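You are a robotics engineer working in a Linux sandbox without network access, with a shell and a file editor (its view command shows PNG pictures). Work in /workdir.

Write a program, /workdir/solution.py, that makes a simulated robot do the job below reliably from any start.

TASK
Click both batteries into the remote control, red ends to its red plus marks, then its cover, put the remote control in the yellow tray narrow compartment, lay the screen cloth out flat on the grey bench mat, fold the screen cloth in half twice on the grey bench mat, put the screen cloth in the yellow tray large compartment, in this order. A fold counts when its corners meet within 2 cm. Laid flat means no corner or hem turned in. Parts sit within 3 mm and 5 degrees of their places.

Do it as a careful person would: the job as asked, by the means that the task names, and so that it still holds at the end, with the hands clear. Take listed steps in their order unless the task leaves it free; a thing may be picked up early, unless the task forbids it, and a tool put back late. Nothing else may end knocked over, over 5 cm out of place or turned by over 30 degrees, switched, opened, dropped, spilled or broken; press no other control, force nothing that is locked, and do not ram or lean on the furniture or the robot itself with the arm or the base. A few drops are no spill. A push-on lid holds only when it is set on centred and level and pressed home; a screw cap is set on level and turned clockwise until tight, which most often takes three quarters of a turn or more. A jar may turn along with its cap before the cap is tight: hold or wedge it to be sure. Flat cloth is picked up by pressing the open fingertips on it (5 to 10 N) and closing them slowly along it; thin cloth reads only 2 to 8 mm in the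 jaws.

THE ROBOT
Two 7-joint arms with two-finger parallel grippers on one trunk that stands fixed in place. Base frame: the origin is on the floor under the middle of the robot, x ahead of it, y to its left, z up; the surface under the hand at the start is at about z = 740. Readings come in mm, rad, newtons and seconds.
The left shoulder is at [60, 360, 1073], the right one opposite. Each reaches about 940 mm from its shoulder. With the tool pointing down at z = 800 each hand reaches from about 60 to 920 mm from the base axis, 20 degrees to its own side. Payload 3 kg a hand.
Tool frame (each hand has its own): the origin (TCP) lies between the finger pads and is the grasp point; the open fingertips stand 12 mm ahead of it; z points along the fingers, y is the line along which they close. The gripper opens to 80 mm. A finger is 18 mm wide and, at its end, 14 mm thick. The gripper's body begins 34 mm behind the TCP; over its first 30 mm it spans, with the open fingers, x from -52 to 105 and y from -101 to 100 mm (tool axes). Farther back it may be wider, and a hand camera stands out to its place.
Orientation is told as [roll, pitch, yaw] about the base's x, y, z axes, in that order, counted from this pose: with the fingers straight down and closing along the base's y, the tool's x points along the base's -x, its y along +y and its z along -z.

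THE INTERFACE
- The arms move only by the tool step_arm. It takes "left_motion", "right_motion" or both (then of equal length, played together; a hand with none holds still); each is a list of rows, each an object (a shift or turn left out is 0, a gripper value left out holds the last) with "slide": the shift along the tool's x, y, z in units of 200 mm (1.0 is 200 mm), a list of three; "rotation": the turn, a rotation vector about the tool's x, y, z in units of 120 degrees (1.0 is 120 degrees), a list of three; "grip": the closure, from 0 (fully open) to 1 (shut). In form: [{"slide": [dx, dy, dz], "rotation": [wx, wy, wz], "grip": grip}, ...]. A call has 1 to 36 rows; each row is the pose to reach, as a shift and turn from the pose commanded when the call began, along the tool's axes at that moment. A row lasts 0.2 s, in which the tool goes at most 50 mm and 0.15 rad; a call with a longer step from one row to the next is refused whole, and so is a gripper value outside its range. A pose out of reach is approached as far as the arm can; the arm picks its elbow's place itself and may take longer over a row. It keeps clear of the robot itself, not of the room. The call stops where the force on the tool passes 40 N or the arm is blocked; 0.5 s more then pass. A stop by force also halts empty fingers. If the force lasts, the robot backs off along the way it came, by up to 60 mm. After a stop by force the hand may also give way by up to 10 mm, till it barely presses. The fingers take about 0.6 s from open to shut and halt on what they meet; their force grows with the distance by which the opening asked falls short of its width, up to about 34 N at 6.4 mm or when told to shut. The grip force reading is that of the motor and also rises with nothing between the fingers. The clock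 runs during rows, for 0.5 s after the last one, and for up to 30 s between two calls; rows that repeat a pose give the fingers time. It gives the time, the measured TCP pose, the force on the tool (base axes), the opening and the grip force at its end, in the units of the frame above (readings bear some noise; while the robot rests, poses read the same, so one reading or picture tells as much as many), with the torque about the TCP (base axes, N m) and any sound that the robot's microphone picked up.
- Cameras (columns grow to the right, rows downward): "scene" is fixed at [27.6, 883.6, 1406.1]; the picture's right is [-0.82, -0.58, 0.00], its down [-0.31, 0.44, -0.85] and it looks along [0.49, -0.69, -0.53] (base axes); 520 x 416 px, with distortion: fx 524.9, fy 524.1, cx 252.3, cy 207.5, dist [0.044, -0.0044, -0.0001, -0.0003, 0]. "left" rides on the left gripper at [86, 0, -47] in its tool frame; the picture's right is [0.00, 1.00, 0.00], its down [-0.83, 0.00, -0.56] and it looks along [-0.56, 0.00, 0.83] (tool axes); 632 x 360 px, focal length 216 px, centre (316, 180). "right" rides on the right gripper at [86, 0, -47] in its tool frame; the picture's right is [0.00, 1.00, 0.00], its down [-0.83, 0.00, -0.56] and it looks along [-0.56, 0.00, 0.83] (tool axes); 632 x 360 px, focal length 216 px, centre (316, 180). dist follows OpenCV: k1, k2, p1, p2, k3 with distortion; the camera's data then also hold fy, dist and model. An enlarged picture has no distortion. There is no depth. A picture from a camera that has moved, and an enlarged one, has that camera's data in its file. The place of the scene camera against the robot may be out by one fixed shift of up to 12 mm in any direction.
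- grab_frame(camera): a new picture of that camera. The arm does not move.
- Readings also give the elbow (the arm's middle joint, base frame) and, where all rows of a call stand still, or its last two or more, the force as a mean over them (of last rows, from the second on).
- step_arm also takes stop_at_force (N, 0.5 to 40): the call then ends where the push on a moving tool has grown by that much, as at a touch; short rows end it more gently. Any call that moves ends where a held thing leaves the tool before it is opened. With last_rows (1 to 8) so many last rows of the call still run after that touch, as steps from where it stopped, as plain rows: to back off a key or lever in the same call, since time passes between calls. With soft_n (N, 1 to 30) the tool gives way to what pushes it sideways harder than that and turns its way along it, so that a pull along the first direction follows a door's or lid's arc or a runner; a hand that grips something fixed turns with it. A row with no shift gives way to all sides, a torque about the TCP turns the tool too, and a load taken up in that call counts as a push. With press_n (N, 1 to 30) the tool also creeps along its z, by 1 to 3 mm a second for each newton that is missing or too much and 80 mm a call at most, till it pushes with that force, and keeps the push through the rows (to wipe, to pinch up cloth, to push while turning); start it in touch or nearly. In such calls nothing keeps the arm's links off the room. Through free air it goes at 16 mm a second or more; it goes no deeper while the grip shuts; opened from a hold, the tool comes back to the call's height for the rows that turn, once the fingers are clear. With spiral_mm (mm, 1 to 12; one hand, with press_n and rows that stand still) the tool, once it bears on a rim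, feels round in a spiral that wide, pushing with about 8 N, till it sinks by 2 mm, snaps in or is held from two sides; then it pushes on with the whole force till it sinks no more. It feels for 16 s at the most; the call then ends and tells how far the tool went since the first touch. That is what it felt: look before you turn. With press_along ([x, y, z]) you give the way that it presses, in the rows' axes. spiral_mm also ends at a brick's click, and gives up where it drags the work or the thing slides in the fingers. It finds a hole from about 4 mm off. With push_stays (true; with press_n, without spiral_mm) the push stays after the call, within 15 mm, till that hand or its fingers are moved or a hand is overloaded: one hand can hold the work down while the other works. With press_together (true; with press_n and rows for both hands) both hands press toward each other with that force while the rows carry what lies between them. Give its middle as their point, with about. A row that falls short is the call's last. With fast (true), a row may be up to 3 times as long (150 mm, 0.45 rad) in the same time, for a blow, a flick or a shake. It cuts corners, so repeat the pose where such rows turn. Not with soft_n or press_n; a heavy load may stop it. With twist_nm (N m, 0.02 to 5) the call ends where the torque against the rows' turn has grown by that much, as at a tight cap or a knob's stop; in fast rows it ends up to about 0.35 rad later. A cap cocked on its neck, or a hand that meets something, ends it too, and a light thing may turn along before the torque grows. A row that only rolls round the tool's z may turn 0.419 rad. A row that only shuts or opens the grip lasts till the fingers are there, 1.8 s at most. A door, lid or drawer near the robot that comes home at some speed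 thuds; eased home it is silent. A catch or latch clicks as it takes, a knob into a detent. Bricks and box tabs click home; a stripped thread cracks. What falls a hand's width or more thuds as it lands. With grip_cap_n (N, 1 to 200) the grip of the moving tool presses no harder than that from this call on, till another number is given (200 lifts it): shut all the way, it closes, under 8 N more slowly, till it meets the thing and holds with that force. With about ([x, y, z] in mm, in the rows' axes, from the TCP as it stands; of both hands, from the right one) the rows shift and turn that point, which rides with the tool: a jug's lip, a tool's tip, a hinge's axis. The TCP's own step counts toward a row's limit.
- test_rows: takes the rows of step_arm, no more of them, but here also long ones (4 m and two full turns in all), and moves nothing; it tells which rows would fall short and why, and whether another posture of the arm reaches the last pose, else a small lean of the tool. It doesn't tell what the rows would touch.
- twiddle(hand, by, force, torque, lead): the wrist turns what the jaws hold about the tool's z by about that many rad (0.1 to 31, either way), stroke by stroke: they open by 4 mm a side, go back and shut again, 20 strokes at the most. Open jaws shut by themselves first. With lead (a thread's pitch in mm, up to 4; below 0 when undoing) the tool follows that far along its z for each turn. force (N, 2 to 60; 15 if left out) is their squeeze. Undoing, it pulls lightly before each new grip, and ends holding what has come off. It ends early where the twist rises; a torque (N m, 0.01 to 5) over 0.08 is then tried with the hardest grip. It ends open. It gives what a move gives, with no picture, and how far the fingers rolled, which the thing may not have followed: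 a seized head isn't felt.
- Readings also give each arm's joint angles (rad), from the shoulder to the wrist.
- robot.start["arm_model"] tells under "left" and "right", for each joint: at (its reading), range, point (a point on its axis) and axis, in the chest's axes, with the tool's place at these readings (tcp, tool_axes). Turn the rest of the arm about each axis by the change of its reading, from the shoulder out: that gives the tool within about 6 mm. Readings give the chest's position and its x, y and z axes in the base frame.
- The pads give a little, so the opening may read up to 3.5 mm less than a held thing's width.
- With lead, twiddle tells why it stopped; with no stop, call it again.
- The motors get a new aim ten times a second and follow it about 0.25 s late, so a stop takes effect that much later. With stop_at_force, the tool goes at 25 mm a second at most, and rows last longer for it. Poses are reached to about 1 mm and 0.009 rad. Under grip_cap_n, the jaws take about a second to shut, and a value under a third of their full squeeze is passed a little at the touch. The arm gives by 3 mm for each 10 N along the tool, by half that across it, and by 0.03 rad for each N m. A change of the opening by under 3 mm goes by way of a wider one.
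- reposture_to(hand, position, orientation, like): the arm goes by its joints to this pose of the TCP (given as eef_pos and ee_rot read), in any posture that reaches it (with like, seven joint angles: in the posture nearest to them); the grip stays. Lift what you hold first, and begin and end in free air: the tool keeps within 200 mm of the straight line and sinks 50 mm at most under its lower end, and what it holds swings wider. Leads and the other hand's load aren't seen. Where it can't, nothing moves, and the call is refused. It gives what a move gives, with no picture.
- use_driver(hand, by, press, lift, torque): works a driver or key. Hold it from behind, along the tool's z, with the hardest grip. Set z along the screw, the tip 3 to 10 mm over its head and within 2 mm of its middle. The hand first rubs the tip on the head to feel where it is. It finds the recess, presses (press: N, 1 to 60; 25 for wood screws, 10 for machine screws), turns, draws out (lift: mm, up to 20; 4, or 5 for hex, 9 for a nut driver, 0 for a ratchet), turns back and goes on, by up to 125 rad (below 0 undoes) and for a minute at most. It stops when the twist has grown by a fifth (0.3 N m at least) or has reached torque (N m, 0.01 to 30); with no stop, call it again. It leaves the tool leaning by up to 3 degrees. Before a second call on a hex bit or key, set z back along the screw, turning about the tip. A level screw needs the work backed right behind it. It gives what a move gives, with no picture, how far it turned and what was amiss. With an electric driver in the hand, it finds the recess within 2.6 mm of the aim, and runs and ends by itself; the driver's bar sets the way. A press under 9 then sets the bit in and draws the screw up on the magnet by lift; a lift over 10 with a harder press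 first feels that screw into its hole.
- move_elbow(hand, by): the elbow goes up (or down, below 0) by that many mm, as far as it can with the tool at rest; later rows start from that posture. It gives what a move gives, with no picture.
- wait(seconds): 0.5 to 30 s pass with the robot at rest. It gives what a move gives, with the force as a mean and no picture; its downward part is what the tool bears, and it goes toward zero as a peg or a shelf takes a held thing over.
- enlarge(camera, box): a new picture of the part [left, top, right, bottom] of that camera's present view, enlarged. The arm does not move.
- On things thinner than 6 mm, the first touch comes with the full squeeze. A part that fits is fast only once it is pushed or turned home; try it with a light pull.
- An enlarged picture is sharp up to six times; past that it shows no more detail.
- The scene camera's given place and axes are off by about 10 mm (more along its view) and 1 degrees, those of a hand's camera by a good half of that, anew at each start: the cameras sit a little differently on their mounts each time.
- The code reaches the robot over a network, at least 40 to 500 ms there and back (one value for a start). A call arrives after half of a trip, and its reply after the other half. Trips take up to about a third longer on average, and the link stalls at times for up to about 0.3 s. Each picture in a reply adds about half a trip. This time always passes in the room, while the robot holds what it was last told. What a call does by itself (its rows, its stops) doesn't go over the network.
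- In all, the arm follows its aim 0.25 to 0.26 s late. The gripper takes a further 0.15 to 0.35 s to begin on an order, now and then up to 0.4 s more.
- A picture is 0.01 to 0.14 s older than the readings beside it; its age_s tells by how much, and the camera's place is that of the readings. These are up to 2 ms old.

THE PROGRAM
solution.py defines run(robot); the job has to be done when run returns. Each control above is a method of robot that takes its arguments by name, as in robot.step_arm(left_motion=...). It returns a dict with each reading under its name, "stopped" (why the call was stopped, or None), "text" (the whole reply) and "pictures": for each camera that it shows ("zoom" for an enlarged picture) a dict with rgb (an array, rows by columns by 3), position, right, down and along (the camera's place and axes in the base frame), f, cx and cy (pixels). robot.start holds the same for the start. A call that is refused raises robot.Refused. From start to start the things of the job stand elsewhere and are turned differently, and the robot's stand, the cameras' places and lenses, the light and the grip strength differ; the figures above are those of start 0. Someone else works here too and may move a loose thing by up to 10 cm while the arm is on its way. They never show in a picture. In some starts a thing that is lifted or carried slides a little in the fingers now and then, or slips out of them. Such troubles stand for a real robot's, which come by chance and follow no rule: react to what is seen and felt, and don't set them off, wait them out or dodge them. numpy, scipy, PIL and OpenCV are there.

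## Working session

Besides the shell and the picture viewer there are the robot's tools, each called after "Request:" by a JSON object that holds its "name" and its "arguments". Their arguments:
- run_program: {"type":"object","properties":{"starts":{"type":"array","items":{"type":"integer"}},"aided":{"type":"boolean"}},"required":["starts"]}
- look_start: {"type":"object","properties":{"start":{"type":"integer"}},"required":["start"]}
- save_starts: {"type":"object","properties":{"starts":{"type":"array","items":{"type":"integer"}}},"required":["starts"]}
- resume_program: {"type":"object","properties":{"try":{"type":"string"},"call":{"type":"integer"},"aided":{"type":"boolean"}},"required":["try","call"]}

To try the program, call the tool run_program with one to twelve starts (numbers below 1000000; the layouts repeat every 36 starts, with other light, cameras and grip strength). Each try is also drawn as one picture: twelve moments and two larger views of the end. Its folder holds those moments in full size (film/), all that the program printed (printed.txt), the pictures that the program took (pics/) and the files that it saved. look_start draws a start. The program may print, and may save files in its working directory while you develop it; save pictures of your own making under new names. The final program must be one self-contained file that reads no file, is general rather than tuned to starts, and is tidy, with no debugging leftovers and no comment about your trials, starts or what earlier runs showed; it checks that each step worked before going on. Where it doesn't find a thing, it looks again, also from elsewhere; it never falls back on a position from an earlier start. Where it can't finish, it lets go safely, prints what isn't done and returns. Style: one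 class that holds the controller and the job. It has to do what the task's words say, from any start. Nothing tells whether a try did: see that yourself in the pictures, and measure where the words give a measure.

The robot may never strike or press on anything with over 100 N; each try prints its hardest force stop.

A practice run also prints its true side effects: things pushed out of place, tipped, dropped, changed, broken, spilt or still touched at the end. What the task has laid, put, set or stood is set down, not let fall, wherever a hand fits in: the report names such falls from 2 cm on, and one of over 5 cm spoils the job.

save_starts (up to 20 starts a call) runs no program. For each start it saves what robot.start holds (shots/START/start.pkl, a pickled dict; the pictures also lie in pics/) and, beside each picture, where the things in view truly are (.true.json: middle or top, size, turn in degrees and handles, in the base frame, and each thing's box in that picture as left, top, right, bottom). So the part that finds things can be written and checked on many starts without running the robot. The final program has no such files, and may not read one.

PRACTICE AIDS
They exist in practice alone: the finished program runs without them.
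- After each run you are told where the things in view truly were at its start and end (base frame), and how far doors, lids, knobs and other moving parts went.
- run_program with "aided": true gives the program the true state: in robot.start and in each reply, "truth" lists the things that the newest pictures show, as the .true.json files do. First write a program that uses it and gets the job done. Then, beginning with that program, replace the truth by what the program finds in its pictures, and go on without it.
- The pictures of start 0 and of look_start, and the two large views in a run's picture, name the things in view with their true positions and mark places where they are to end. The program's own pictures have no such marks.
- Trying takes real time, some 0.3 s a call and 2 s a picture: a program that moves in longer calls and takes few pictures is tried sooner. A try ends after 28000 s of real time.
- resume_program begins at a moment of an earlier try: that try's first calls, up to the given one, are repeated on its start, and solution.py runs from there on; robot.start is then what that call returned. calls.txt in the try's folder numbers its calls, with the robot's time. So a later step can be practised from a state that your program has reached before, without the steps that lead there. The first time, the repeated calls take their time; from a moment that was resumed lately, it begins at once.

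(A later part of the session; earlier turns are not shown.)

```bash
cd /workdir && cat src/a_head.py src/b_motion.py
```

```text
"""Fits batteries and cover to a remote control, folds a screen cloth, and puts both in the tray.

Lengths are in mm and angles in rad. A pose is [x, y, z, roll, pitch, yaw] in the base frame.
"""
from itertools import product
from types import SimpleNamespace

import cv2
import numpy as np
from scipy.ndimage import map_coordinates
from scipy.optimize import least_squares
from scipy.spatial.transform import Rotation

HANDS = ("left", "right")
SHOULDER = {"left": np.array([60.0, 360.0, 1073.0]), "right": np.array([60.0, -360.0, 1073.0])}
YAW_MIDDLE = {"left": -0.785, "right": 0.785}  # middle of the wrist's range, from the arm's heading
YAW_SPAN = 2.86
TOOL_DOWN = np.diag([-1.0, 1.0, -1.0])
CAMERA_PLACE = np.array([85.6, 0.0, -47.0])
CAMERA_AXES = np.array([[0.0, 1.0, 0.0], [-0.8277, 0.0, -0.5612], [-0.5612, 0.0, 0.8277]]).T
CAMERA_SIZE = np.array([632, 360])
CAMERA_FOCAL = 215.9
NADIR = 0.596  # the pitch at which a hand's camera looks straight down
TIP = 12.0  # from the grasp point to the fingertips
GIVE = 0.3  # mm for each newton along the tool
TABLE = 740.0
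CLEAR = 830.0  # a height of the grasp point from which the fingers clear everything on the mat
PARK = {"left": np.array([400.0, 600.0, 1020.0, 0, 0, 0]), "right": np.array([400.0, -600.0, 1020.0, 0, 0, 0])}
PARK_JOINTS = [-0.6, -0.3, 0.0, 2.45, 0.0, 1.0, -0.6]
REACH = (260.0, 785.0)  # from the shoulder, with the fingers down

COLOURS = {"red": (-20, 12, 0.35), "orange": (13, 33, 0.45), "yellow": (36, 56, 0.45), "blue": (218, 255, 0.3)}
MAT_SIZE = np.array([448.0, 899.0])
BOARD_SIZE = np.array([210.0, 156.0])
BOARD_TOP = TABLE + 8
REMOTE_SIZE = np.array([175.0, 46.0, 27.0])
LABEL_SIZE = np.array([50.0, 22.0])
LABEL_PLACE = np.array([39.5, 0.0])
PLUS_PLACES = np.array([[-6.2, 10.1], [-6.2, -7.7]])
BAY = np.array([-51.2, 0.2])
SLOTS = BAY + np.array([[0.4, 8.8], [0.4, -8.8]])
SEATED = 16.0  # height of a seated battery's axis over the remote's underside
COVER_SIZE = np.array([63.4, 44.4, 18.0])
BATTERY_SIZE = np.array([49.5, 13.3])
BATTERY_RADIUS = 7.0
RED_FROM = 8.3  # from a battery's middle to where its red end begins
TRAY_SIZE = np.array([310.0, 215.0])
TRAY_RIM = TABLE + 25
TRAY_FLOOR = TABLE + 4
NARROW, DIVIDER, LARGE = 109.0, 65.0, -44.0  # along the tray, from its middle
CLOTH_SIDE = 320.0
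CLOTH_ROOM = 12.0  # wanted all round the flat cloth
CLOTH_TOUCH = TABLE + TIP + 2  # height of the grasp point with the fingertips on the cloth
CORNERS = np.array([[1, 1], [1, -1], [-1, 1], [-1, -1]])  # far left, far right, near left, near right


def heading(angle):
    return np.array([np.cos(angle), np.sin(angle)])


def angle_of(vector):
    return float(np.arctan2(vector[1], vector[0]))


def wrap(angle, about=0.0, period=2 * np.pi):
    return (angle - about + period / 2) % period - period / 2 + about


def turn(points, angle):
    return np.asarray(points, float) @ np.array([heading(angle), heading(angle + np.pi / 2)])


def pose(xy, z, yaw=0.0, pitch=0.0, roll=0.0):
    return np.array([xy[0], xy[1], z, roll, pitch, yaw], float)


def axes_of(tool):
    return Rotation.from_euler("xyz", tool[3:]).as_matrix() @ TOOL_DOWN


def raised(tool, by):
    return tool + [0, 0, by, 0, 0, 0]


def grid(half_x, half_y, step):
    return np.dstack(np.meshgrid(np.arange(-half_x, half_x + step / 2, step), np.arange(-half_y, half_y + step / 2, step)))


def tones_of(rgb):
    """Hue in degrees, saturation, brightness and redness, with the picture's greys made neutral."""
    some = rgb[::4, ::4].reshape(-1, 3) + 1.0
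    greys = some[(some.min(1) > 0.7 * some.max(1)) & (some.max(1) > 80) & (some.max(1) < 240)]
    white = np.median(greys / greys.mean(1, keepdims=True), 0) if len(greys) > 200 else 1.0
    balanced = np.float32(rgb / (128 * white))
    hue, saturation, brightness = cv2.split(cv2.cvtColor(balanced, cv2.COLOR_RGB2HSV))
    return SimpleNamespace(hue=wrap(hue, 150, 360), saturation=saturation, brightness=brightness,
                           redness=np.maximum(balanced[..., 0] - balanced[..., 1:].max(-1) - 0.05, 0))


def coloured(view, colour):
    low, high, least = COLOURS[colour]
    tones = view.tones
    return (tones.hue > low) & (tones.hue < high) & (tones.saturation > least) & (tones.brightness > 0.15)


def rim_of(size, step):
    """Points round a rectangle, and the outward way at each."""
    points, normals = [], []
    for quarter in range(4):
        out, along = np.roll(size, quarter) / 2
        spread = np.linspace(-0.96 * along, 0.96 * along, int(2 * along / step) + 1)
        points += list(turn(np.c_[np.full_like(spread, out), spread], quarter * np.pi / 2))
        normals += [heading(quarter * np.pi / 2)] * len(spread)
    return np.array(points), np.array(normals)


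def box(centre, yaw, z, size=None):
    return SimpleNamespace(centre=np.array(centre, float)[..., :2], yaw=yaw, z=z, size=size)


def gap_to(thing, points):
    """How far the points lie outside the thing's rectangle; below zero inside it."""
    over = np.abs(turn(points - thing.centre, -thing.yaw)) - thing.size / 2
    return np.linalg.norm(np.maximum(over, 0), axis=-1) + np.minimum(over.max(-1), 0)


def corners_of(thing):
    return thing.centre + turn(CORNERS * thing.size / 2, thing.yaw)


def gap_between(thing, other):
    """How far two rectangles are apart at the least; the first may have many centres."""
    gaps = []
    for angle in (thing.yaw, thing.yaw + np.pi / 2, other.yaw, other.yaw + np.pi / 2):
        spans = [np.abs(heading(angle - each.yaw)) @ each.size / 2 for each in (thing, other)]
        gaps.append(np.abs((thing.centre - other.centre) @ heading(angle)) - sum(spans))
    return np.max(gaps, 0)


def margin_within(thing, other):
    """How far a rectangle, which may have many centres, lies inside another."""
    span = np.abs(turn(CORNERS * thing.size / 2, thing.yaw - other.yaw)).max(0)
    return (other.size / 2 - span - np.abs(turn(thing.centre - other.centre, -other.yaw))).min(-1)


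def tips_of(patch, yaw):
    """The outline's outermost points along the diagonals of a square with that yaw."""
    return patch.outline[(turn(CORNERS, yaw) @ patch.outline.T).argmax(1)].astype(float)


def edge_of(patch, start, angle):
    """Where the line from `start` at that angle leaves the outline."""
    along, across = turn(patch.outline - start, -angle).T
    near = np.abs(across) < 9
    return start + heading(angle) * np.median(along[near & (along > along[near].max() - 8)])


def box_round(outline):
    """The rectangle whose sides fit the outline best; its yaw is that of its length."""
    centre, size, degrees = cv2.minAreaRect(np.float32(outline))
    half = np.array(sorted(size, reverse=True)) / 2
    yaw = np.radians(degrees) + np.pi / 2 * (size[0] < size[1])
    for limit in (0.25, 0.12, 0.06):
        local = turn(outline - centre, -yaw)
        side = (np.abs(local) - half).argmax(1)
        out, along = np.take_along_axis(local, np.c_[side, 1 - side], 1).T
        near = (np.abs(np.abs(out) - half[side]) < 0.5 + limit * half[1]) & (np.abs(along) < 0.9 * half[1 - side])
        terms = np.c_[side == 0, side == 1, np.sign(out) * (side == 0), np.sign(out) * (side == 1), along * (2 * side - 1)]
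        gaps = out - np.sign(out) * half[side]
        change = np.linalg.solve(terms[near].T @ terms[near] + 1e-3 * np.eye(5), terms[near].T @ gaps[near])
        centre, half, yaw = centre + turn(change[:2], yaw), half + change[2:4], yaw + change[4]
    return SimpleNamespace(centre=centre, size=2 * half, yaw=yaw, outline=outline, area=cv2.contourArea(np.float32(outline)))


class Unfinished(Exception):
    """A step of the job could not be done."""


class Job:
    """The controller and the job."""

    def __init__(self, robot):
        self.robot = robot
        self.reading = robot.start
        self.aim = {}
        for hand in HANDS:
            self.aim[hand] = np.r_[self.reading[hand + "_eef_pos"], self.reading[hand + "_ee_rot"]]
            self.aim[hand][5] = self.wrist_yaw(hand, self.aim[hand], self.aim[hand][5])
        self.lens = {hand: np.zeros(6) for hand in HANDS}
        self.mat = self.tray = self.board = self.remote = self.battery = self.cover = self.cloth = None
        self.board_home = self.lead = None

    # ---- moving ----

    @staticmethod
    def arm_heading(hand, xy):
        return angle_of(np.asarray(xy[:2]) - SHOULDER[hand][:2])

    def wrist_yaw(self, hand, xy, yaw, period=2 * np.pi):
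        """The yaw, give or take whole periods, that is nearest the middle of the wrist's range."""
        return wrap(yaw, self.arm_heading(hand, xy) + YAW_MIDDLE[hand], period)

    def measured(self, hand):
        tool = np.r_[self.reading[hand + "_eef_pos"], self.reading[hand + "_ee_rot"]]
        tool[5] = wrap(tool[5], self.aim[hand][5])
        return tool

    def opening(self, hand):
        return self.reading[hand + "_opening"]

    def play(self, paths, openings=None, **options):
        """Runs each hand through its poses, a row each. Tells whether the last row was reached."""
        count = len(next(iter(paths.values())))
        done = 0
        while done < count:
            end = min(count, done + 36)
            while end > done + 1 and any(np.abs(path[end - 1] - self.aim[hand])[3:].sum() > 2.0
                                         for hand, path in paths.items()):
                end -= 1
            motions = {}
            for hand, path in paths.items():
                axes = axes_of(self.aim[hand])
                rows = motions[hand + "_motion"] = []
                for index in range(done, end):
                    spin = Rotation.from_matrix(axes.T @ axes_of(path[index])).as_rotvec()
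                    rows.append({"slide": list(axes.T @ (path[index] - self.aim[hand])[:3] / 200),
                                 "rotation": list(spin / np.radians(120))})
                    if openings is not None:
                        rows[-1]["grip"] = 1 - float(np.broadcast_to(openings, count)[index]) / 80
            self.reading = self.robot.step_arm(**motions, **options)
            strayed = self.reading["stopped"] or "out of reach" in self.reading["text"] or "press_n" in options
            for hand, path in paths.items():
                self.aim[hand] = np.array(path[end - 1])
                if strayed:
                    self.aim[hand] = self.measured(hand)
                if "press_n" in options and not self.reading["stopped"]:
                    self.aim[hand][2] -= GIVE * self.reading[hand + "_wrist_force"][2]
            gaps = np.array([self.aim[hand] - path[end - 1] for hand, path in paths.items()])
            if "press_n" in options:
                gaps[:, 2] = 0
            if self.reading["stopped"] or (np.abs(gaps) > [4, 4, 4, 0.06, 0.06, 0.06]).any():
                return False
            done = end
        return True

    def move(self, targets, step=45.0, opening=None, **options):
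        """Moves the hands in straight lines through their one or more target poses."""
        targets = {hand: np.atleast_2d(way) for hand, way in targets.items()}
        paths = {hand: [self.aim[hand]] for hand in targets}
        for index in range(len(next(iter(targets.values())))):
            legs = [way[index] - paths[hand][-1] for hand, way in targets.items()]
            rows = max(max(np.linalg.norm(leg[:3]) / step, np.abs(leg[3:]).sum() / 0.145, 1) for leg in legs)
            for hand, way in targets.items():
                paths[hand] += list(np.linspace(paths[hand][-1], way[index], int(np.ceil(rows)) + 1)[1:])
        return self.play({hand: path[1:] for hand, path in paths.items()}, opening, **options)

    def jaws(self, hands, openings, **options):
        """Takes the jaws through these openings with the hands at rest."""
        openings = np.atleast_1d(openings)
        return self.play({hand: [self.aim[hand]] * len(openings) for hand in hands}, openings, **options)

    def rise(self, hands, height):
        lifts = {hand: max(0, height - self.aim[hand][2]) for hand in hands}
        if max(lifts.values()) > 1:
            self.move({hand: raised(self.aim[hand], lift) for hand, lift in lifts.items()})

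    def park(self, hands):
        """Takes the hands out to the sides, and their arms back to a plain posture."""
        for hand in hands:
            if np.abs(PARK[hand] - self.aim[hand]).max() > 5:
                self.rise([hand], CLEAR + 60)
                try:
                    self.reading = self.robot.reposture_to(hand=hand, position=list(PARK[hand][:3]),
                                                           orientation=list(PARK[hand][3:]), like=PARK_JOINTS)
                    self.aim[hand] = PARK[hand].copy()
                except self.robot.Refused:
                    if not self.move({hand: PARK[hand]}):
                        raise Unfinished(f"the {hand} arm cannot get out of the way")

    def travel(self, targets, opening=None, height=CLEAR):
        """Takes the hands up, across and down to their targets, with an idle hand parked. Tells whether they got there."""
        self.park([hand for hand in HANDS if hand not in targets])
        for attempt in range(2):
            if attempt:
                self.park(targets)
            self.rise(targets, height)
            if self.move({hand: [raised(tool, max(0, height - tool[2])), tool] for hand, tool in targets.items()}, opening=opening):
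                return True
        return False

    def reach_margin(self, hand, places):
        spans = np.linalg.norm(np.atleast_2d(places)[:, :2] - SHOULDER[hand][:2], axis=1)
        return min(spans.min() - REACH[0], REACH[1] - spans.max())

    def hand_for(self, place):
        """The hand to look at a place: the right one, unless the place is on the left or out of its reach."""
        return "right" if place[1] < 30 and self.reach_margin("right", place) > -60 else "left"

    def hand_to_touch(self, places):
        return max(HANDS, key=lambda hand: min(self.reach_margin(hand, places), 5 * (hand == "right")))

    def wrist_margin(self, hand, xy, yaw):
        return YAW_SPAN - abs(wrap(yaw - self.arm_heading(hand, xy) - YAW_MIDDLE[hand]))

    # ---- seeing ----

    @staticmethod
    def viewpoint(target, distance, yaw, pitch=NADIR):
        """The tool pose that puts the target in the middle of the hand's picture."""
        tool = pose(target, target[2], yaw, pitch)
        tool[:3] -= axes_of(tool) @ (CAMERA_AXES[:, 2] * distance + CAMERA_PLACE)
        return tool

    def camera(self, view, lens=None):
        """Place and axes of the camera that took the view."""
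        lens = self.lens[view.hand] if lens is None else lens
        axes = axes_of(view.tool)
        mount = CAMERA_AXES @ Rotation.from_rotvec(lens[3:] / 200).as_matrix()
        return view.tool[:3] + axes @ (CAMERA_PLACE + lens[:3]), axes @ mount

    def project(self, view, points, lens=None):
        place, axes = self.camera(view, lens)
        seen = (np.asarray(points, float) - place) @ axes
        return seen[..., :2] / np.maximum(seen[..., 2:], 1) * view.focal + view.centre

    def picture(self, hand, target=None, reach=None):
        """A view of all that the hand's camera sees, or an enlarged one of `reach` mm around the target."""
        view = SimpleNamespace(hand=hand, tool=self.measured(hand), focal=CAMERA_FOCAL, centre=CAMERA_SIZE / 2)
        if target is None:
            shot = self.robot.grab_frame(camera=hand)["pictures"][hand]
        else:
            place, axes = self.camera(view)
            half = np.clip(reach * view.focal / ((target - place) @ axes[:, 2]), 30, 178) * CAMERA_SIZE / CAMERA_SIZE[1]
            middle = np.clip(self.project(view, target), half, CAMERA_SIZE - half)
            box = [int(edge) for edge in (*(middle - half), *(middle + half))]
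            shot = self.robot.enlarge(camera=hand, box=box)["pictures"]["zoom"]
        axes = np.array([shot["right"], shot["down"], shot["along"]]).T @ CAMERA_AXES.T
        view.tool = np.r_[shot["position"] - axes @ CAMERA_PLACE, Rotation.from_matrix(axes @ TOOL_DOWN).as_euler("xyz")]
        view.rgb = np.asarray(shot["rgb"], np.uint8)
        view.focal, view.centre = shot["f"], np.array([shot["cx"], shot["cy"]]) - 0.5
        view.tones = tones_of(view.rgb)
        return view

    def rays(self, view, pixels, lens=None):
        place, axes = self.camera(view, lens)
        flat = (np.asarray(pixels, float) - view.centre) / view.focal
        ways = flat @ axes[:, :2].T + axes[:, 2]
        return place, ways / np.linalg.norm(ways, axis=-1, keepdims=True)

    def locate(self, view, pixels, z):
        """Where the pixels lie on the level plane at height z."""
        place, ways = self.rays(view, pixels)
        return (place + ways * (z - place[2]) / ways[..., 2:])[..., :2]

    def triangulate(self, views, pixels, seen, lens):
        """The points seen at pixels[view, point], and each view's misses, in mm at 200 mm from the camera."""
        places, ways = map(np.array, zip(*(self.rays(view, row, lens) for view, row in zip(views, pixels))))
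        across = (np.eye(3) - ways[..., :, None] * ways[..., None, :]) * seen[..., None, None]
        points = np.linalg.solve(across.sum(0) + 1e-9 * np.eye(3),
                                 np.einsum("vpij,vj->pi", across, places)[..., None])[..., 0]
        misses = [(self.project(view, points, lens) - row) * 200 / view.focal for view, row in zip(views, pixels)]
        return points, misses * seen[..., None]

    def fit_lens(self, views):
        """The camera's errors of mounting, from details matched between the views."""
        sift = cv2.SIFT_create(contrastThreshold=0.008, enable_precise_upscale=True)
        found = [sift.detectAndCompute(cv2.cvtColor(view.rgb, cv2.COLOR_RGB2GRAY), None) for view in views]
        if min(len(spots) for spots, _ in found) < 10:
            return None
        pixels = np.zeros((len(views), len(found[0][0]), 2))
        seen = np.zeros(pixels.shape[:2], bool)
        for index, (spots, looks) in enumerate(found):
            for best, second in cv2.BFMatcher().knnMatch(found[0][1], looks, k=2):
                if best.distance < 0.75 * second.distance:
                    pixels[index, best.queryIdx] = spots[best.trainIdx].pt
                    seen[index, best.queryIdx] = True
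        lens = np.zeros(6)
        for limit in (9.0, 3.0, 1.0, 0.4):
            used = seen.copy()
            for index in range(1, len(views)):
                pair = [0, index]
                points, misses = self.triangulate([views[0], views[index]], pixels[pair], seen[pair], lens)
                used[index] &= (np.linalg.norm(misses[0], axis=-1) < limit) & (np.abs(points[:, 2] - 765) < 60)
            used &= np.linalg.norm(self.triangulate(views, pixels, used, lens)[1], axis=-1).max(0) < 1.5 * limit
            if used[1:].sum(1).min() < 6:
                return None
            tracks = used.sum(0) > 1
            lens = least_squares(
                lambda guess: np.r_[self.triangulate(views, pixels[:, tracks], used[:, tracks], guess)[1].ravel(),
                                    0.03 * guess], lens, loss="soft_l1", f_scale=limit / 4).x
        return lens
```

```bash
cd /workdir && sed -n '/def first_fold/,$p' src_061/e_cloth.py; cat src/f_job.py; cat dev/build.sh dev/tr.py dev/z1.py dev/t9.py dev/pick.py
```

```text
    def first_fold(self, cloth):
        """Folds the flat cloth into a strip that runs away from the robot, with its hems on the right."""
        tips = tips_of(cloth, wrap(cloth.yaw, 0, np.pi / 2))
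        far, near = tips[:2].mean(0), tips[2:].mean(0)
        yaw, middle = angle_of(far - near), (far + near) / 2
        tools = {hand: pose(middle + side * (CLOTH_SIDE / 2 - 18) * heading(yaw), CLOTH_TOUCH, yaw)
                 for hand, side in zip(HANDS, (1, -1))}
        return self.fold(tools, 10, heading(yaw + np.pi / 2))

    def bare_margin(self, cloth, hem, yaw):
        """How far the lower layer sticks out at this point of its hem: the upper layer's edge casts a shadow."""
        view = self.picture("left", np.r_[hem + 20 * heading(yaw + np.pi / 2), cloth.z], 70)
        band = hem + turn(grid(40, 30, 0.5) + [0, 30], yaw)
        inside = cv2.erode(np.uint8(coloured(view, "orange")), np.ones((5, 5)))
        shades = self.sample(view, np.where(inside, view.tones.brightness, np.nan), band, cloth.z)
        rises = np.nan_to_num(shades[4:] / shades[:-4] - 1).mean(1)
        return 1 + rises.argmax() / 2 if rises.max() > 0.015 else 0.0

    def second_fold(self, cloth):
        """Folds the strip into a square. The right hand takes the lower layer alone, which carries the upper one."""
        tips = tips_of(cloth, wrap(cloth.yaw, 0, np.pi))
        yaw = angle_of(tips[1] - tips[3])
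        along, across = heading(yaw), heading(yaw + np.pi / 2)
        spine = edge_of(cloth, (tips[0] + tips[2]) / 2 + (V["bias"] + 1.5) * along - 40 * across, yaw + np.pi / 2)
        hem = edge_of(cloth, (tips[1] + tips[3]) / 2 + V["bias"] * along + 40 * across, yaw - np.pi / 2)
        inset = min(self.bare_margin(cloth, hem, yaw) - 11.5, 8)
        return self.fold(self.side_by_side([spine - 2 * across, hem + inset * across], CLOTH_TOUCH, yaw), 8, -along)

    def stand(self, place, yaw, opening):
        """Stands the open left fingers just over the mat."""
        tool = pose(place, TABLE + TIP, self.wrist_yaw("left", place, yaw, np.pi))
        self.travel({"left": raised(tool, 35)}, opening=opening)
        self.press_on({"left": tool}, opening, 2)
        self.move({"left": raised(self.aim["left"], GIVE * self.reading["left_wrist_force"][2] + 0.8)})

    def straddle(self, cloth, lead, opening=78):
        """Stands the left fingers either side of the corner that lies at that angle. Gives how far they are from its tip."""
        out, aside = turn(cloth.outline - cloth.centre, -lead).T
        depth = next(depth for depth in range(40, 0, -1) if np.ptp(aside[out > out.max() - depth]) < opening - 7)
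        span = aside[out > out.max() - depth]
        self.stand(cloth.centre + turn([out.max() - depth + 9, (span.min() + span.max()) / 2], lead), lead, opening)
        return depth - 9

    def square_up(self, cloth, lead):
        """Pats the four loose corners together from both sides."""
        self.straddle(cloth, lead)
        self.jaws(["left"], [*range(70, 20, -8), 16, 16])
        self.jaws(["left"], [40, 60, 78])
        self.move({"left": raised(self.aim["left"], 50)})

    def carry_cloth(self, cloth, lead):
        """Clamps the four loose corners together, and lays the cloth along a diagonal of the large compartment."""
        def merit(end):
            places = goal.centre + np.outer([20, 95], heading(end))
            wrist = min(self.wrist_margin(hand, place, grip[5] + end - lead) for place in places)
            return min(self.reach_margin(hand, places), 200 * wrist - 20, 40) - abs(wrap(end - lead))

        hand, goal = "left", self.in_tray(LARGE)
        depth = self.straddle(cloth, lead)
        self.jaws([hand], np.arange(70, 8, -8))
        if not self.shut([hand]):
            grip = self.aim[hand].copy()
            end = max(goal.yaw + np.pi / 4 + np.arange(4) * np.pi / 2, key=merit)
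            yaw = self.wrist_yaw(hand, goal.centre, grip[5] + end - lead)
            rest = goal.centre + (113 - depth) * heading(end)
            self.move({hand: [pose(grip[:2] - back * heading(lead), z, grip[5]) for back, z in ((0, 780), (50, 880), (70, 935))]},
                      step=20)
            self.move({hand: [pose(rest - back * heading(end), z, yaw) for back, z in ((70, 935), (70, 870), (0, 763))]}, step=18)
            self.cloth = goal
        self.jaws([hand], [16, 28, 40, 44])
        self.let_go(hand, 44)

    def fold_cloth(self):
        site = self.make_room()
        self.first_fold(self.lay_flat(site))
        strip = self.see_cloth()
        self.second_fold(strip)
        self.lead = wrap(strip.yaw, 0, np.pi) - np.pi / 4
        cloth = self.see_cloth(140)
        self.square_up(cloth, wrap(cloth.yaw + np.pi / 4, self.lead, np.pi / 2))

    def stow_cloth(self):
        self.see_tray()
        cloth = self.see_cloth(140)
        self.carry_cloth(cloth, wrap(cloth.yaw + np.pi / 4, self.lead, np.pi / 2))
        self.see_cloth(140)

    # ---- the job ----

    def withdraw(self):
        """Sets down whatever a hand still holds, and takes both hands clear."""
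        for hand in HANDS:
            if self.reading[hand + "_grip_force"] > 10 and self.opening(hand) > 1.2:
                self.move({hand: np.r_[self.aim[hand][:2], CLOTH_TOUCH + 6, self.aim[hand][3:]]}, step=5, stop_at_force=5)
                self.let_go(hand, min(self.opening(hand) + 14, 80))
        self.park(HANDS)

    def work(self):
        steps = [(self.survey, "finding the things"),
                 (self.fit_batteries, "clicking in the batteries"),
                 (self.fit_cover, "clicking on the cover"),
                 (self.stow_remote, "putting the remote control in the tray"),
                 (self.fold_cloth, "laying out and folding the cloth"),
                 (self.stow_cloth, "putting the cloth in the tray"),
                 (self.restore_board, "leaving the board at its place")]
        try:
            while steps:
                steps[0][0]()
                steps.pop(0)
            print("The job is done.")
        except (Unfinished, self.robot.Refused) as trouble:
            print(f"Stopped: {trouble}. Not done: {'; '.join(name for _, name in steps)}.")
        self.withdraw()


def run(robot):
    Job(robot).work()
#!/bin/bash
# build.sh tN : experiment build; all prints go to log.txt, only lines starting with '!' are printed
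cd /workdir; { cat src/*.py dev/rec.py dev/cx.py; cat <<'P'
import builtins, os
def print(*a, **k):
    s = ' '.join(str(x) for x in a); open('log.txt', 'a').write(s + '\n')
    if s.startswith(('! tray', 'DONE', 'NOT DONE', 'real', 'The job', 'Stopped')): builtins.print(s)
N = int(os.getcwd().split('start')[-1].split('/')[0]) if 'start' in os.getcwd() else 0
P
for f in "$@"; do cat dev/$f.py; done; } > solution.py; python3 -m py_compile solution.py
# tracer: wraps Job methods; everything goes to log.txt
def corners(j): return np.array(j.robot.truth['screen cloth'][0]['own_corners'])
fmt = lambda L: ' '.join('(%d %d)' % tuple(d) for d in np.round(L))
views = {}
def short(x):
    if isinstance(x, SimpleNamespace): return '<%s %.0f>' % (x.centre.round().astype(int).tolist(), np.degrees(x.yaw)) if hasattr(x, 'yaw') else '<v>'
    if isinstance(x, (tuple, list)): return ' '.join(map(short, x))
    return str(np.round(x, 1)) if isinstance(x, (float, np.ndarray)) else str(x)
def trace(name, before=None, after=None):
    f = getattr(Job, name)
    def g(j, *a, **k):
        n = len(j.robot.log)
        if before: before(j, *a, **k)
        r = f(j, *a, **k)
        if after:
            heard = ''.join(l[2].get('text', '').partition('heard:')[2].partition('\n')[0] for l in j.robot.log[n:])
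            s = after(j, r, *a, **k)
            if s is not None: print(' ', name, s, heard)
        return r
    setattr(Job, name, g)
def mark(name): trace(name, before=lambda j, *a: print('#%d %s t%.0f r%.0f' % (len(j.robot.log) - 1, name, j.reading['time_s'], time.time() - T0)))
def gaps(j, tag):
    if not j.robot.truth: views[tag] = (j.cloth, None, j.lens); return print(' ', tag, j.cloth.size.round())
    K = corners(j)[:, :2]; yaw = wrap(j.cloth.yaw, 0, np.pi / 2)
    if tag == 'strip': L = turn(K - K[0], -yaw); print('!', tag, fmt([L[3], L[2] - L[1]]), j.cloth.size.round())
    elif tag != 'flat':
        yaw = wrap(j.cloth.yaw + np.pi / 4, angle_of(K.mean(0) - j.cloth.centre), np.pi / 2)
        print('!', tag, fmt(turn(K[[0, 3, 2, 1]] - K.mean(0), -yaw)), 'max', round(max(np.linalg.norm(a - b) for a in K for b in K)), j.cloth.size.round())
    views[tag] = (j.cloth, K, j.lens); pickle.dump(views, open('views.pkl', 'wb'))
T0 = time.time()
for n in ('fit_batteries', 'fit_cover', 'stow_remote', 'make_room', 'lay_flat', 'first_fold', 'second_fold', 'carry_cloth', 'restore_board', 'withdraw'): mark(n)
trace('fit_lens', after=lambda j, r, v: None if r is not None else 'FAILED')
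trace('grasp', after=lambda j, r, h, t, w: '%s %s %s%s' % (h[0], t[:2].round(), j.opening(h), '' if r else ' FAILED'))
trace('carry', after=lambda j, r, h, *a: None if r else 'FAILED %s %s' % (j.opening(h), extra(j.reading)[-1:]))
trace('sits_well', after=lambda j, r, *a: None if r else 'NO')
trace('lower', after=lambda j, r, *a, **k: short(r))
trace('press', after=lambda j, r, *a: short(r))
trace('jaws', after=lambda j, r, hs, o, **k: None if 'spiral_mm' not in k else 'spiral z%.1f' % j.measured(hs[0])[2])
trace('push_board', after=lambda j, r, w, d: '%.0f %.0f' % (np.degrees(w), d))
trace('see_board', after=lambda j, r: short(r) + ' %.2f room %.0f' % (r.score, j.cloth_site(r)[0]))
trace('is_flat', after=lambda j, r, c, y: '%s %.3f %s' % (r, c.area / CLOTH_SIDE ** 2, j.robot.truth['screen cloth'][0]['lies_open'] if j.robot.truth else ''))
trace('shut', after=lambda j, r, hs, **k: ' '.join('%s/%.0f' % (j.opening(h), j.reading[h + '_grip_force']) for h in hs))
trace('first_fold', before=lambda j, *a: gaps(j, 'flat'))
trace('second_fold', before=lambda j, *a: gaps(j, 'strip'))
trace('carry_cloth', before=lambda j, *a: gaps(j, 'quarter'))
trace('stow_cloth', after=lambda j, r: gaps(j, 'tray') or '%s %d' % (turn(j.cloth.centre - j.in_tray(LARGE).centre, -j.tray.yaw).round(), np.degrees(wrap(j.cloth.yaw - j.tray.yaw, 0, np.pi / 2))))
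def run(robot): Job(Rec(robot)).work()
v = N // 36 % 6
V = dict(txt=250, height=[16, 36][v % 2], width=[78, 66, 54][v // 2])
def peek(j, tag, *pts):
    mid = np.r_[(j.aim['left'][:2] + j.aim['right'][:2]) / 2, (j.aim['left'][2] + 740) / 2]
    scene(j, mid, 230); K = corners(j); t = j.measured('right')
    print('  peek', len(j.robot.log) - 1, tag, ' '.join('(%d %d %d)' % tuple(k) for k in np.round(K[[0, 3, 2, 1]] - np.r_[t[:2], 740])), [(p - t[:2]).round().tolist() for p in pts], [j.opening(h) for h in HANDS])
Job.peek = peek
def run(robot):
    j = Job(Rec(robot)); print('V', V)
    for step in (j.survey, j.fold_cloth, j.stow_cloth):
        try: step()
        except Unfinished as e: print('NOT DONE', e)
    j.withdraw()
v = N // 36 % 6
V = dict(bias=[0.5, 8.5][N // 216 % 2])
_jaws = Job.jaws
def jaws(j, hs, o, **k):
    r = _jaws(j, hs, o, **k)
    if k.get('press_n') == 7:
        h = hs[0]; M = j.reading[h + '_moment']; F = j.reading[h + '_wrist_force']; g = j.on_remote(BAY)
        print('  poke', turn(j.measured(h)[:2] - g.centre, -g.yaw).round(1), 'z%.1f' % (j.measured(h)[2] - j.remote.z + 1), 'F%.0f' % F[2], turn(np.array([-M[1], M[0]]) * 1000 / max(F[2], 1), -g.yaw).round(), 'snap' * ('snap' in j.reading['text']))
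    return r
Job.jaws = jaws
trace('travel', after=lambda j, r, t, **k: None if r else 'FAILED %s' % {h[0]: p.round(1) for h, p in t.items()})
def push(j, way, d):
    j.move({'left': j.aim['left'] + np.r_[d * heading(way), 0, 0, 0, 0]}, step=5, stop_at_force=15)
    j.move({'left': [j.aim['left'] + np.r_[-15 * heading(way), z, 0, 0, 0] for z in (1, 50)]})
def pat(j, c, lead):
    if v == 2:
        for k, (way, side, d) in enumerate(((lead + np.pi / 4, -1, 28), (lead - np.pi / 4, 1, 20))):
            if k: c = j.see_cloth(140)
            e = edge_of(c, c.centre + 48 * heading(way + side * np.pi / 2), way)
            j.stand(e + 15 * heading(way), way, 30); push(j, way + np.pi, d)
    else:
        W, d = {0: (24, 28), 1: (44, 28), 3: (34, 20), 4: (64, 28), 5: (44, 48)}[v]
        j.straddle(c, lead, W); push(j, lead + np.pi, d)
def look(j, tag):
    c = j.see_cloth(140); gaps(j, tag); return c, wrap(c.yaw + np.pi / 4, j.lead, np.pi / 2)
def fold_cloth(j):
    j.first_fold(j.lay_flat(j.make_room())); strip = j.see_cloth(); j.second_fold(strip); j.lead = wrap(strip.yaw, 0, np.pi) - np.pi / 4
    c, lead = look(j, 'q'); pat(j, c, lead)
    c, lead = look(j, 'pat1'); Job._square(j, c, lead)
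    c, lead = look(j, 'sq'); pat(j, c, lead)
Job.fold_cloth = fold_cloth; Job._square = Job.square_up
def run(robot):
    j = Job(Rec(robot))
    for step in (j.survey, j.fit_batteries, j.fit_cover, j.stow_remote, j.fold_cloth, j.stow_cloth, j.restore_board):
        try: step()
        except Unfinished as e: print('NOT DONE', e)
    j.withdraw()
import sys
# pick.py first_block : cloth-only starts, variant = block % n
b=int(sys.argv[1]); L=[3,6,11,16,17,19,24,25,27,31,35,6]; r=int(sys.argv[2]) if len(sys.argv)>2 else 0
L=L[r:]+L[:r]; print([36*(b+i)+l for i,l in enumerate(L)])
```

```bash
cd /workdir && cat dev/rec.py dev/cx.py dev/zl.py dev/ed.py; ls runs/064_start*/ | head -30; ls -d runs/06*
```

```text
import pickle, time
class Rec:
    def __init__(s, robot): s._r = robot; s.start = robot.start; s.Refused = robot.Refused; s.log = [('start', {}, robot.start)]; s.truth = {}; s.note(robot.start)
    def note(s, r):
        for n in {t['name'] for t in r.get('truth', [])}: s.truth[n] = [t for t in r['truth'] if t['name'] == n]
    def __getattr__(s, n):
        f = getattr(s._r, n)
        def g(**kw):
            t = time.time()
            try: r = f(**kw)
            except s.Refused as e: print('  REFUSED', n, str(e)[:150]); raise
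            if n == 'reposture_to' and np.abs(np.array(r[kw['hand'] + '_joint angles']) - kw['like']).max() > 0.3: print('  REPOSED', r[kw['hand'] + '_joint angles'], extra(r))
            r['real'] = time.time() - t; s.log.append((n, kw, r)); s.note(r)
            if 'limit at 40' in r.get('text', ''): print('  HARD', len(s.log) - 1, {k: (len(v) if isinstance(v, list) else v) for k, v in kw.items()}, extra(r)[-1][:30], [r[h + '_wrist_force'] for h in HANDS if h + '_motion' in kw], r['text'].partition('limit at 40')[2][:V.get('txt', 0)])
            for w in ('out of reach', 'other arm', 'blocked'):
                if w in r.get('text', ''): print('  NOTE', len(s.log) - 1, [l.replace('out of reach, approached as far as the arm can', '')[:90] for l in r['text'].split('\n') if w in l][0]); break
            return r
        return g
    def dump(s): pickle.dump(s.log, open('log.pkl', 'wb'))
def extra(r):
    return [l[:160] for l in r['text'].split('\n') if not any(l.startswith(k) for k in ('left_', 'right_', 'chest', 'time_s', 'right joints', 'left joints'))]

def cloth_truth(j, tag=''):
    c = j.robot.truth['screen cloth'][0]; K = np.array(c['own_corners'])
    gap = max(np.linalg.norm(a - b) for a in K for b in K)
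    print('!', tag, 'gap %.0f' % gap, K.astype(int).tolist(), 'top', c['top_z'], 'open', c['lies_open'])
    return K
def scene(j, centre, half=220):
    if not hasattr(j, 'sc'): j.sc = j.robot.grab_frame(camera='scene')['pictures']['scene']
    p = j.sc; q = np.array([p['right'], p['down'], p['along']]) @ (np.array(centre) - p['position'])
    u = q[:2] / q[2] * p['f'] + [p['cx'], p['cy']]; w = half / q[2] * p['f']
    j.robot.enlarge(camera='scene', box=[int(max(0, u[0] - w)), int(max(0, u[1] - w * .8)), int(min(520, u[0] + w)), int(min(416, u[1] + w * .8))])
def eye(j, h='left'): j.robot.enlarge(camera=h, box=[176, 190, 456, 348])
def show(j, h, tag=''):
    r = j.reading; print('!', tag, h[0], r[h + '_eef_pos'], r[h + '_ee_rot'], 'F', r[h + '_wrist_force'], 'M', r[h + '_moment'], 'open', r[h + '_opening'], r[h + '_grip_force'], extra(r))
def resumed(robot):
    robot = Rec(robot)
    if 'left_eef_pos' not in robot.start: robot.start = robot.wait(seconds=0.5)
    return Job(robot)
def variant(tag):
    for k in range(99):
        try: os.mkdir(f'/workdir/var/{tag}_{k}'); return k
        except FileExistsError: pass
def scoop_pose(inner, yaw, side, W, h):
    roll = side * np.arcsin(h / (max(W, 30) + 14)); t = pose(inner, 0, yaw, 0, roll); A = axes_of(t)
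    t[:2] -= (A @ [0, side * W / 2, TIP])[:2]
    t[2] = TABLE + 0.2 - (A @ [0, -side * (W / 2 + 14), TIP])[2]
    return t
import sys,glob,re
run=sys.argv[1]; pat=sys.argv[2]
for f in sorted(glob.glob(f'/workdir/runs/{run}_start*/log.txt'), key=lambda f:(open(f).readline(), f)):
    L=open(f).read().split('\n'); n=f.split('start')[1].split('/')[0]
    if len(sys.argv)>3 and n not in sys.argv[3:]: continue
    print('==',n,re.sub(r"[{}':]|txt.: \d+,",'',L[0]))
    k=next((i for i,l in enumerate(L) if l.startswith('! strip')),0)
    print(' | '.join(re.sub(r'peek \d+ |\.0\b|[\[\]]','',l.strip('! '))[:150] for l in L[k:] if re.search(pat,l)))
import re
A,B,C,D,E,F=['/workdir/src/'+f for f in ('a_head.py','b_motion.py','c_see.py','d_remote.py','e_cloth.py','f_job.py')]
def sub(f, a, b):
    s=open(f).read()
    if a not in s: print('MISSING', f[13:], a[:80]); return
    open(f,'w').write(s.replace(a,b,1))
def drop(f, pat):
    L=open(f).read().split('\n'); open(f,'w').write('\n'.join(l for l in L if not re.search(pat,l)))
def span(f, a, b, new):
    s=open(f).read()
    if a not in s or (b and b not in s[s.index(a):]): print('MISSING', f[13:], a[:60], b); return
    i=s.index(a); k=s.index(b,i) if b else len(s); open(f,'w').write(s[:i]+new+s[k:])
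runs/064_start3030/:
calls.txt
film
film.png
log.txt
pics
printed.txt
solution.py
views.pkl

runs/064_start3071/:
calls.txt
film
film.png
log.txt
pics
printed.txt
solution.py
views.pkl

runs/064_start3112/:
calls.txt
film
film.png
log.txt
pics
printed.txt
solution.py
views.pkl

runs/060_start0
runs/060_start1
runs/060_start2
runs/061_start1960
runs/061_start2001
runs/061_start2043
runs/061_start2083
runs/061_start2088
runs/061_start2135
runs/061_start2164
runs/061_start2229
runs/061_start2254
runs/061_start2286
runs/061_start2306
runs/061_start2349
runs/062_start2382
runs/063_start2595
runs/063_start2634
runs/063_start2675
runs/063_start2716
runs/063_start2753
runs/063_start2791
runs/063_start2832
runs/063_start2869
runs/063_start2907
runs/063_start2947
runs/063_start2987
runs/063_start2994
runs/064_start3030
runs/064_start3071
runs/064_start3112
runs/064_start3149
runs/064_start3187
runs/064_start3228
runs/064_start3265
runs/064_start3303
runs/064_start3343
runs/064_start3383
runs/064_start3390
runs/064_start3423
```

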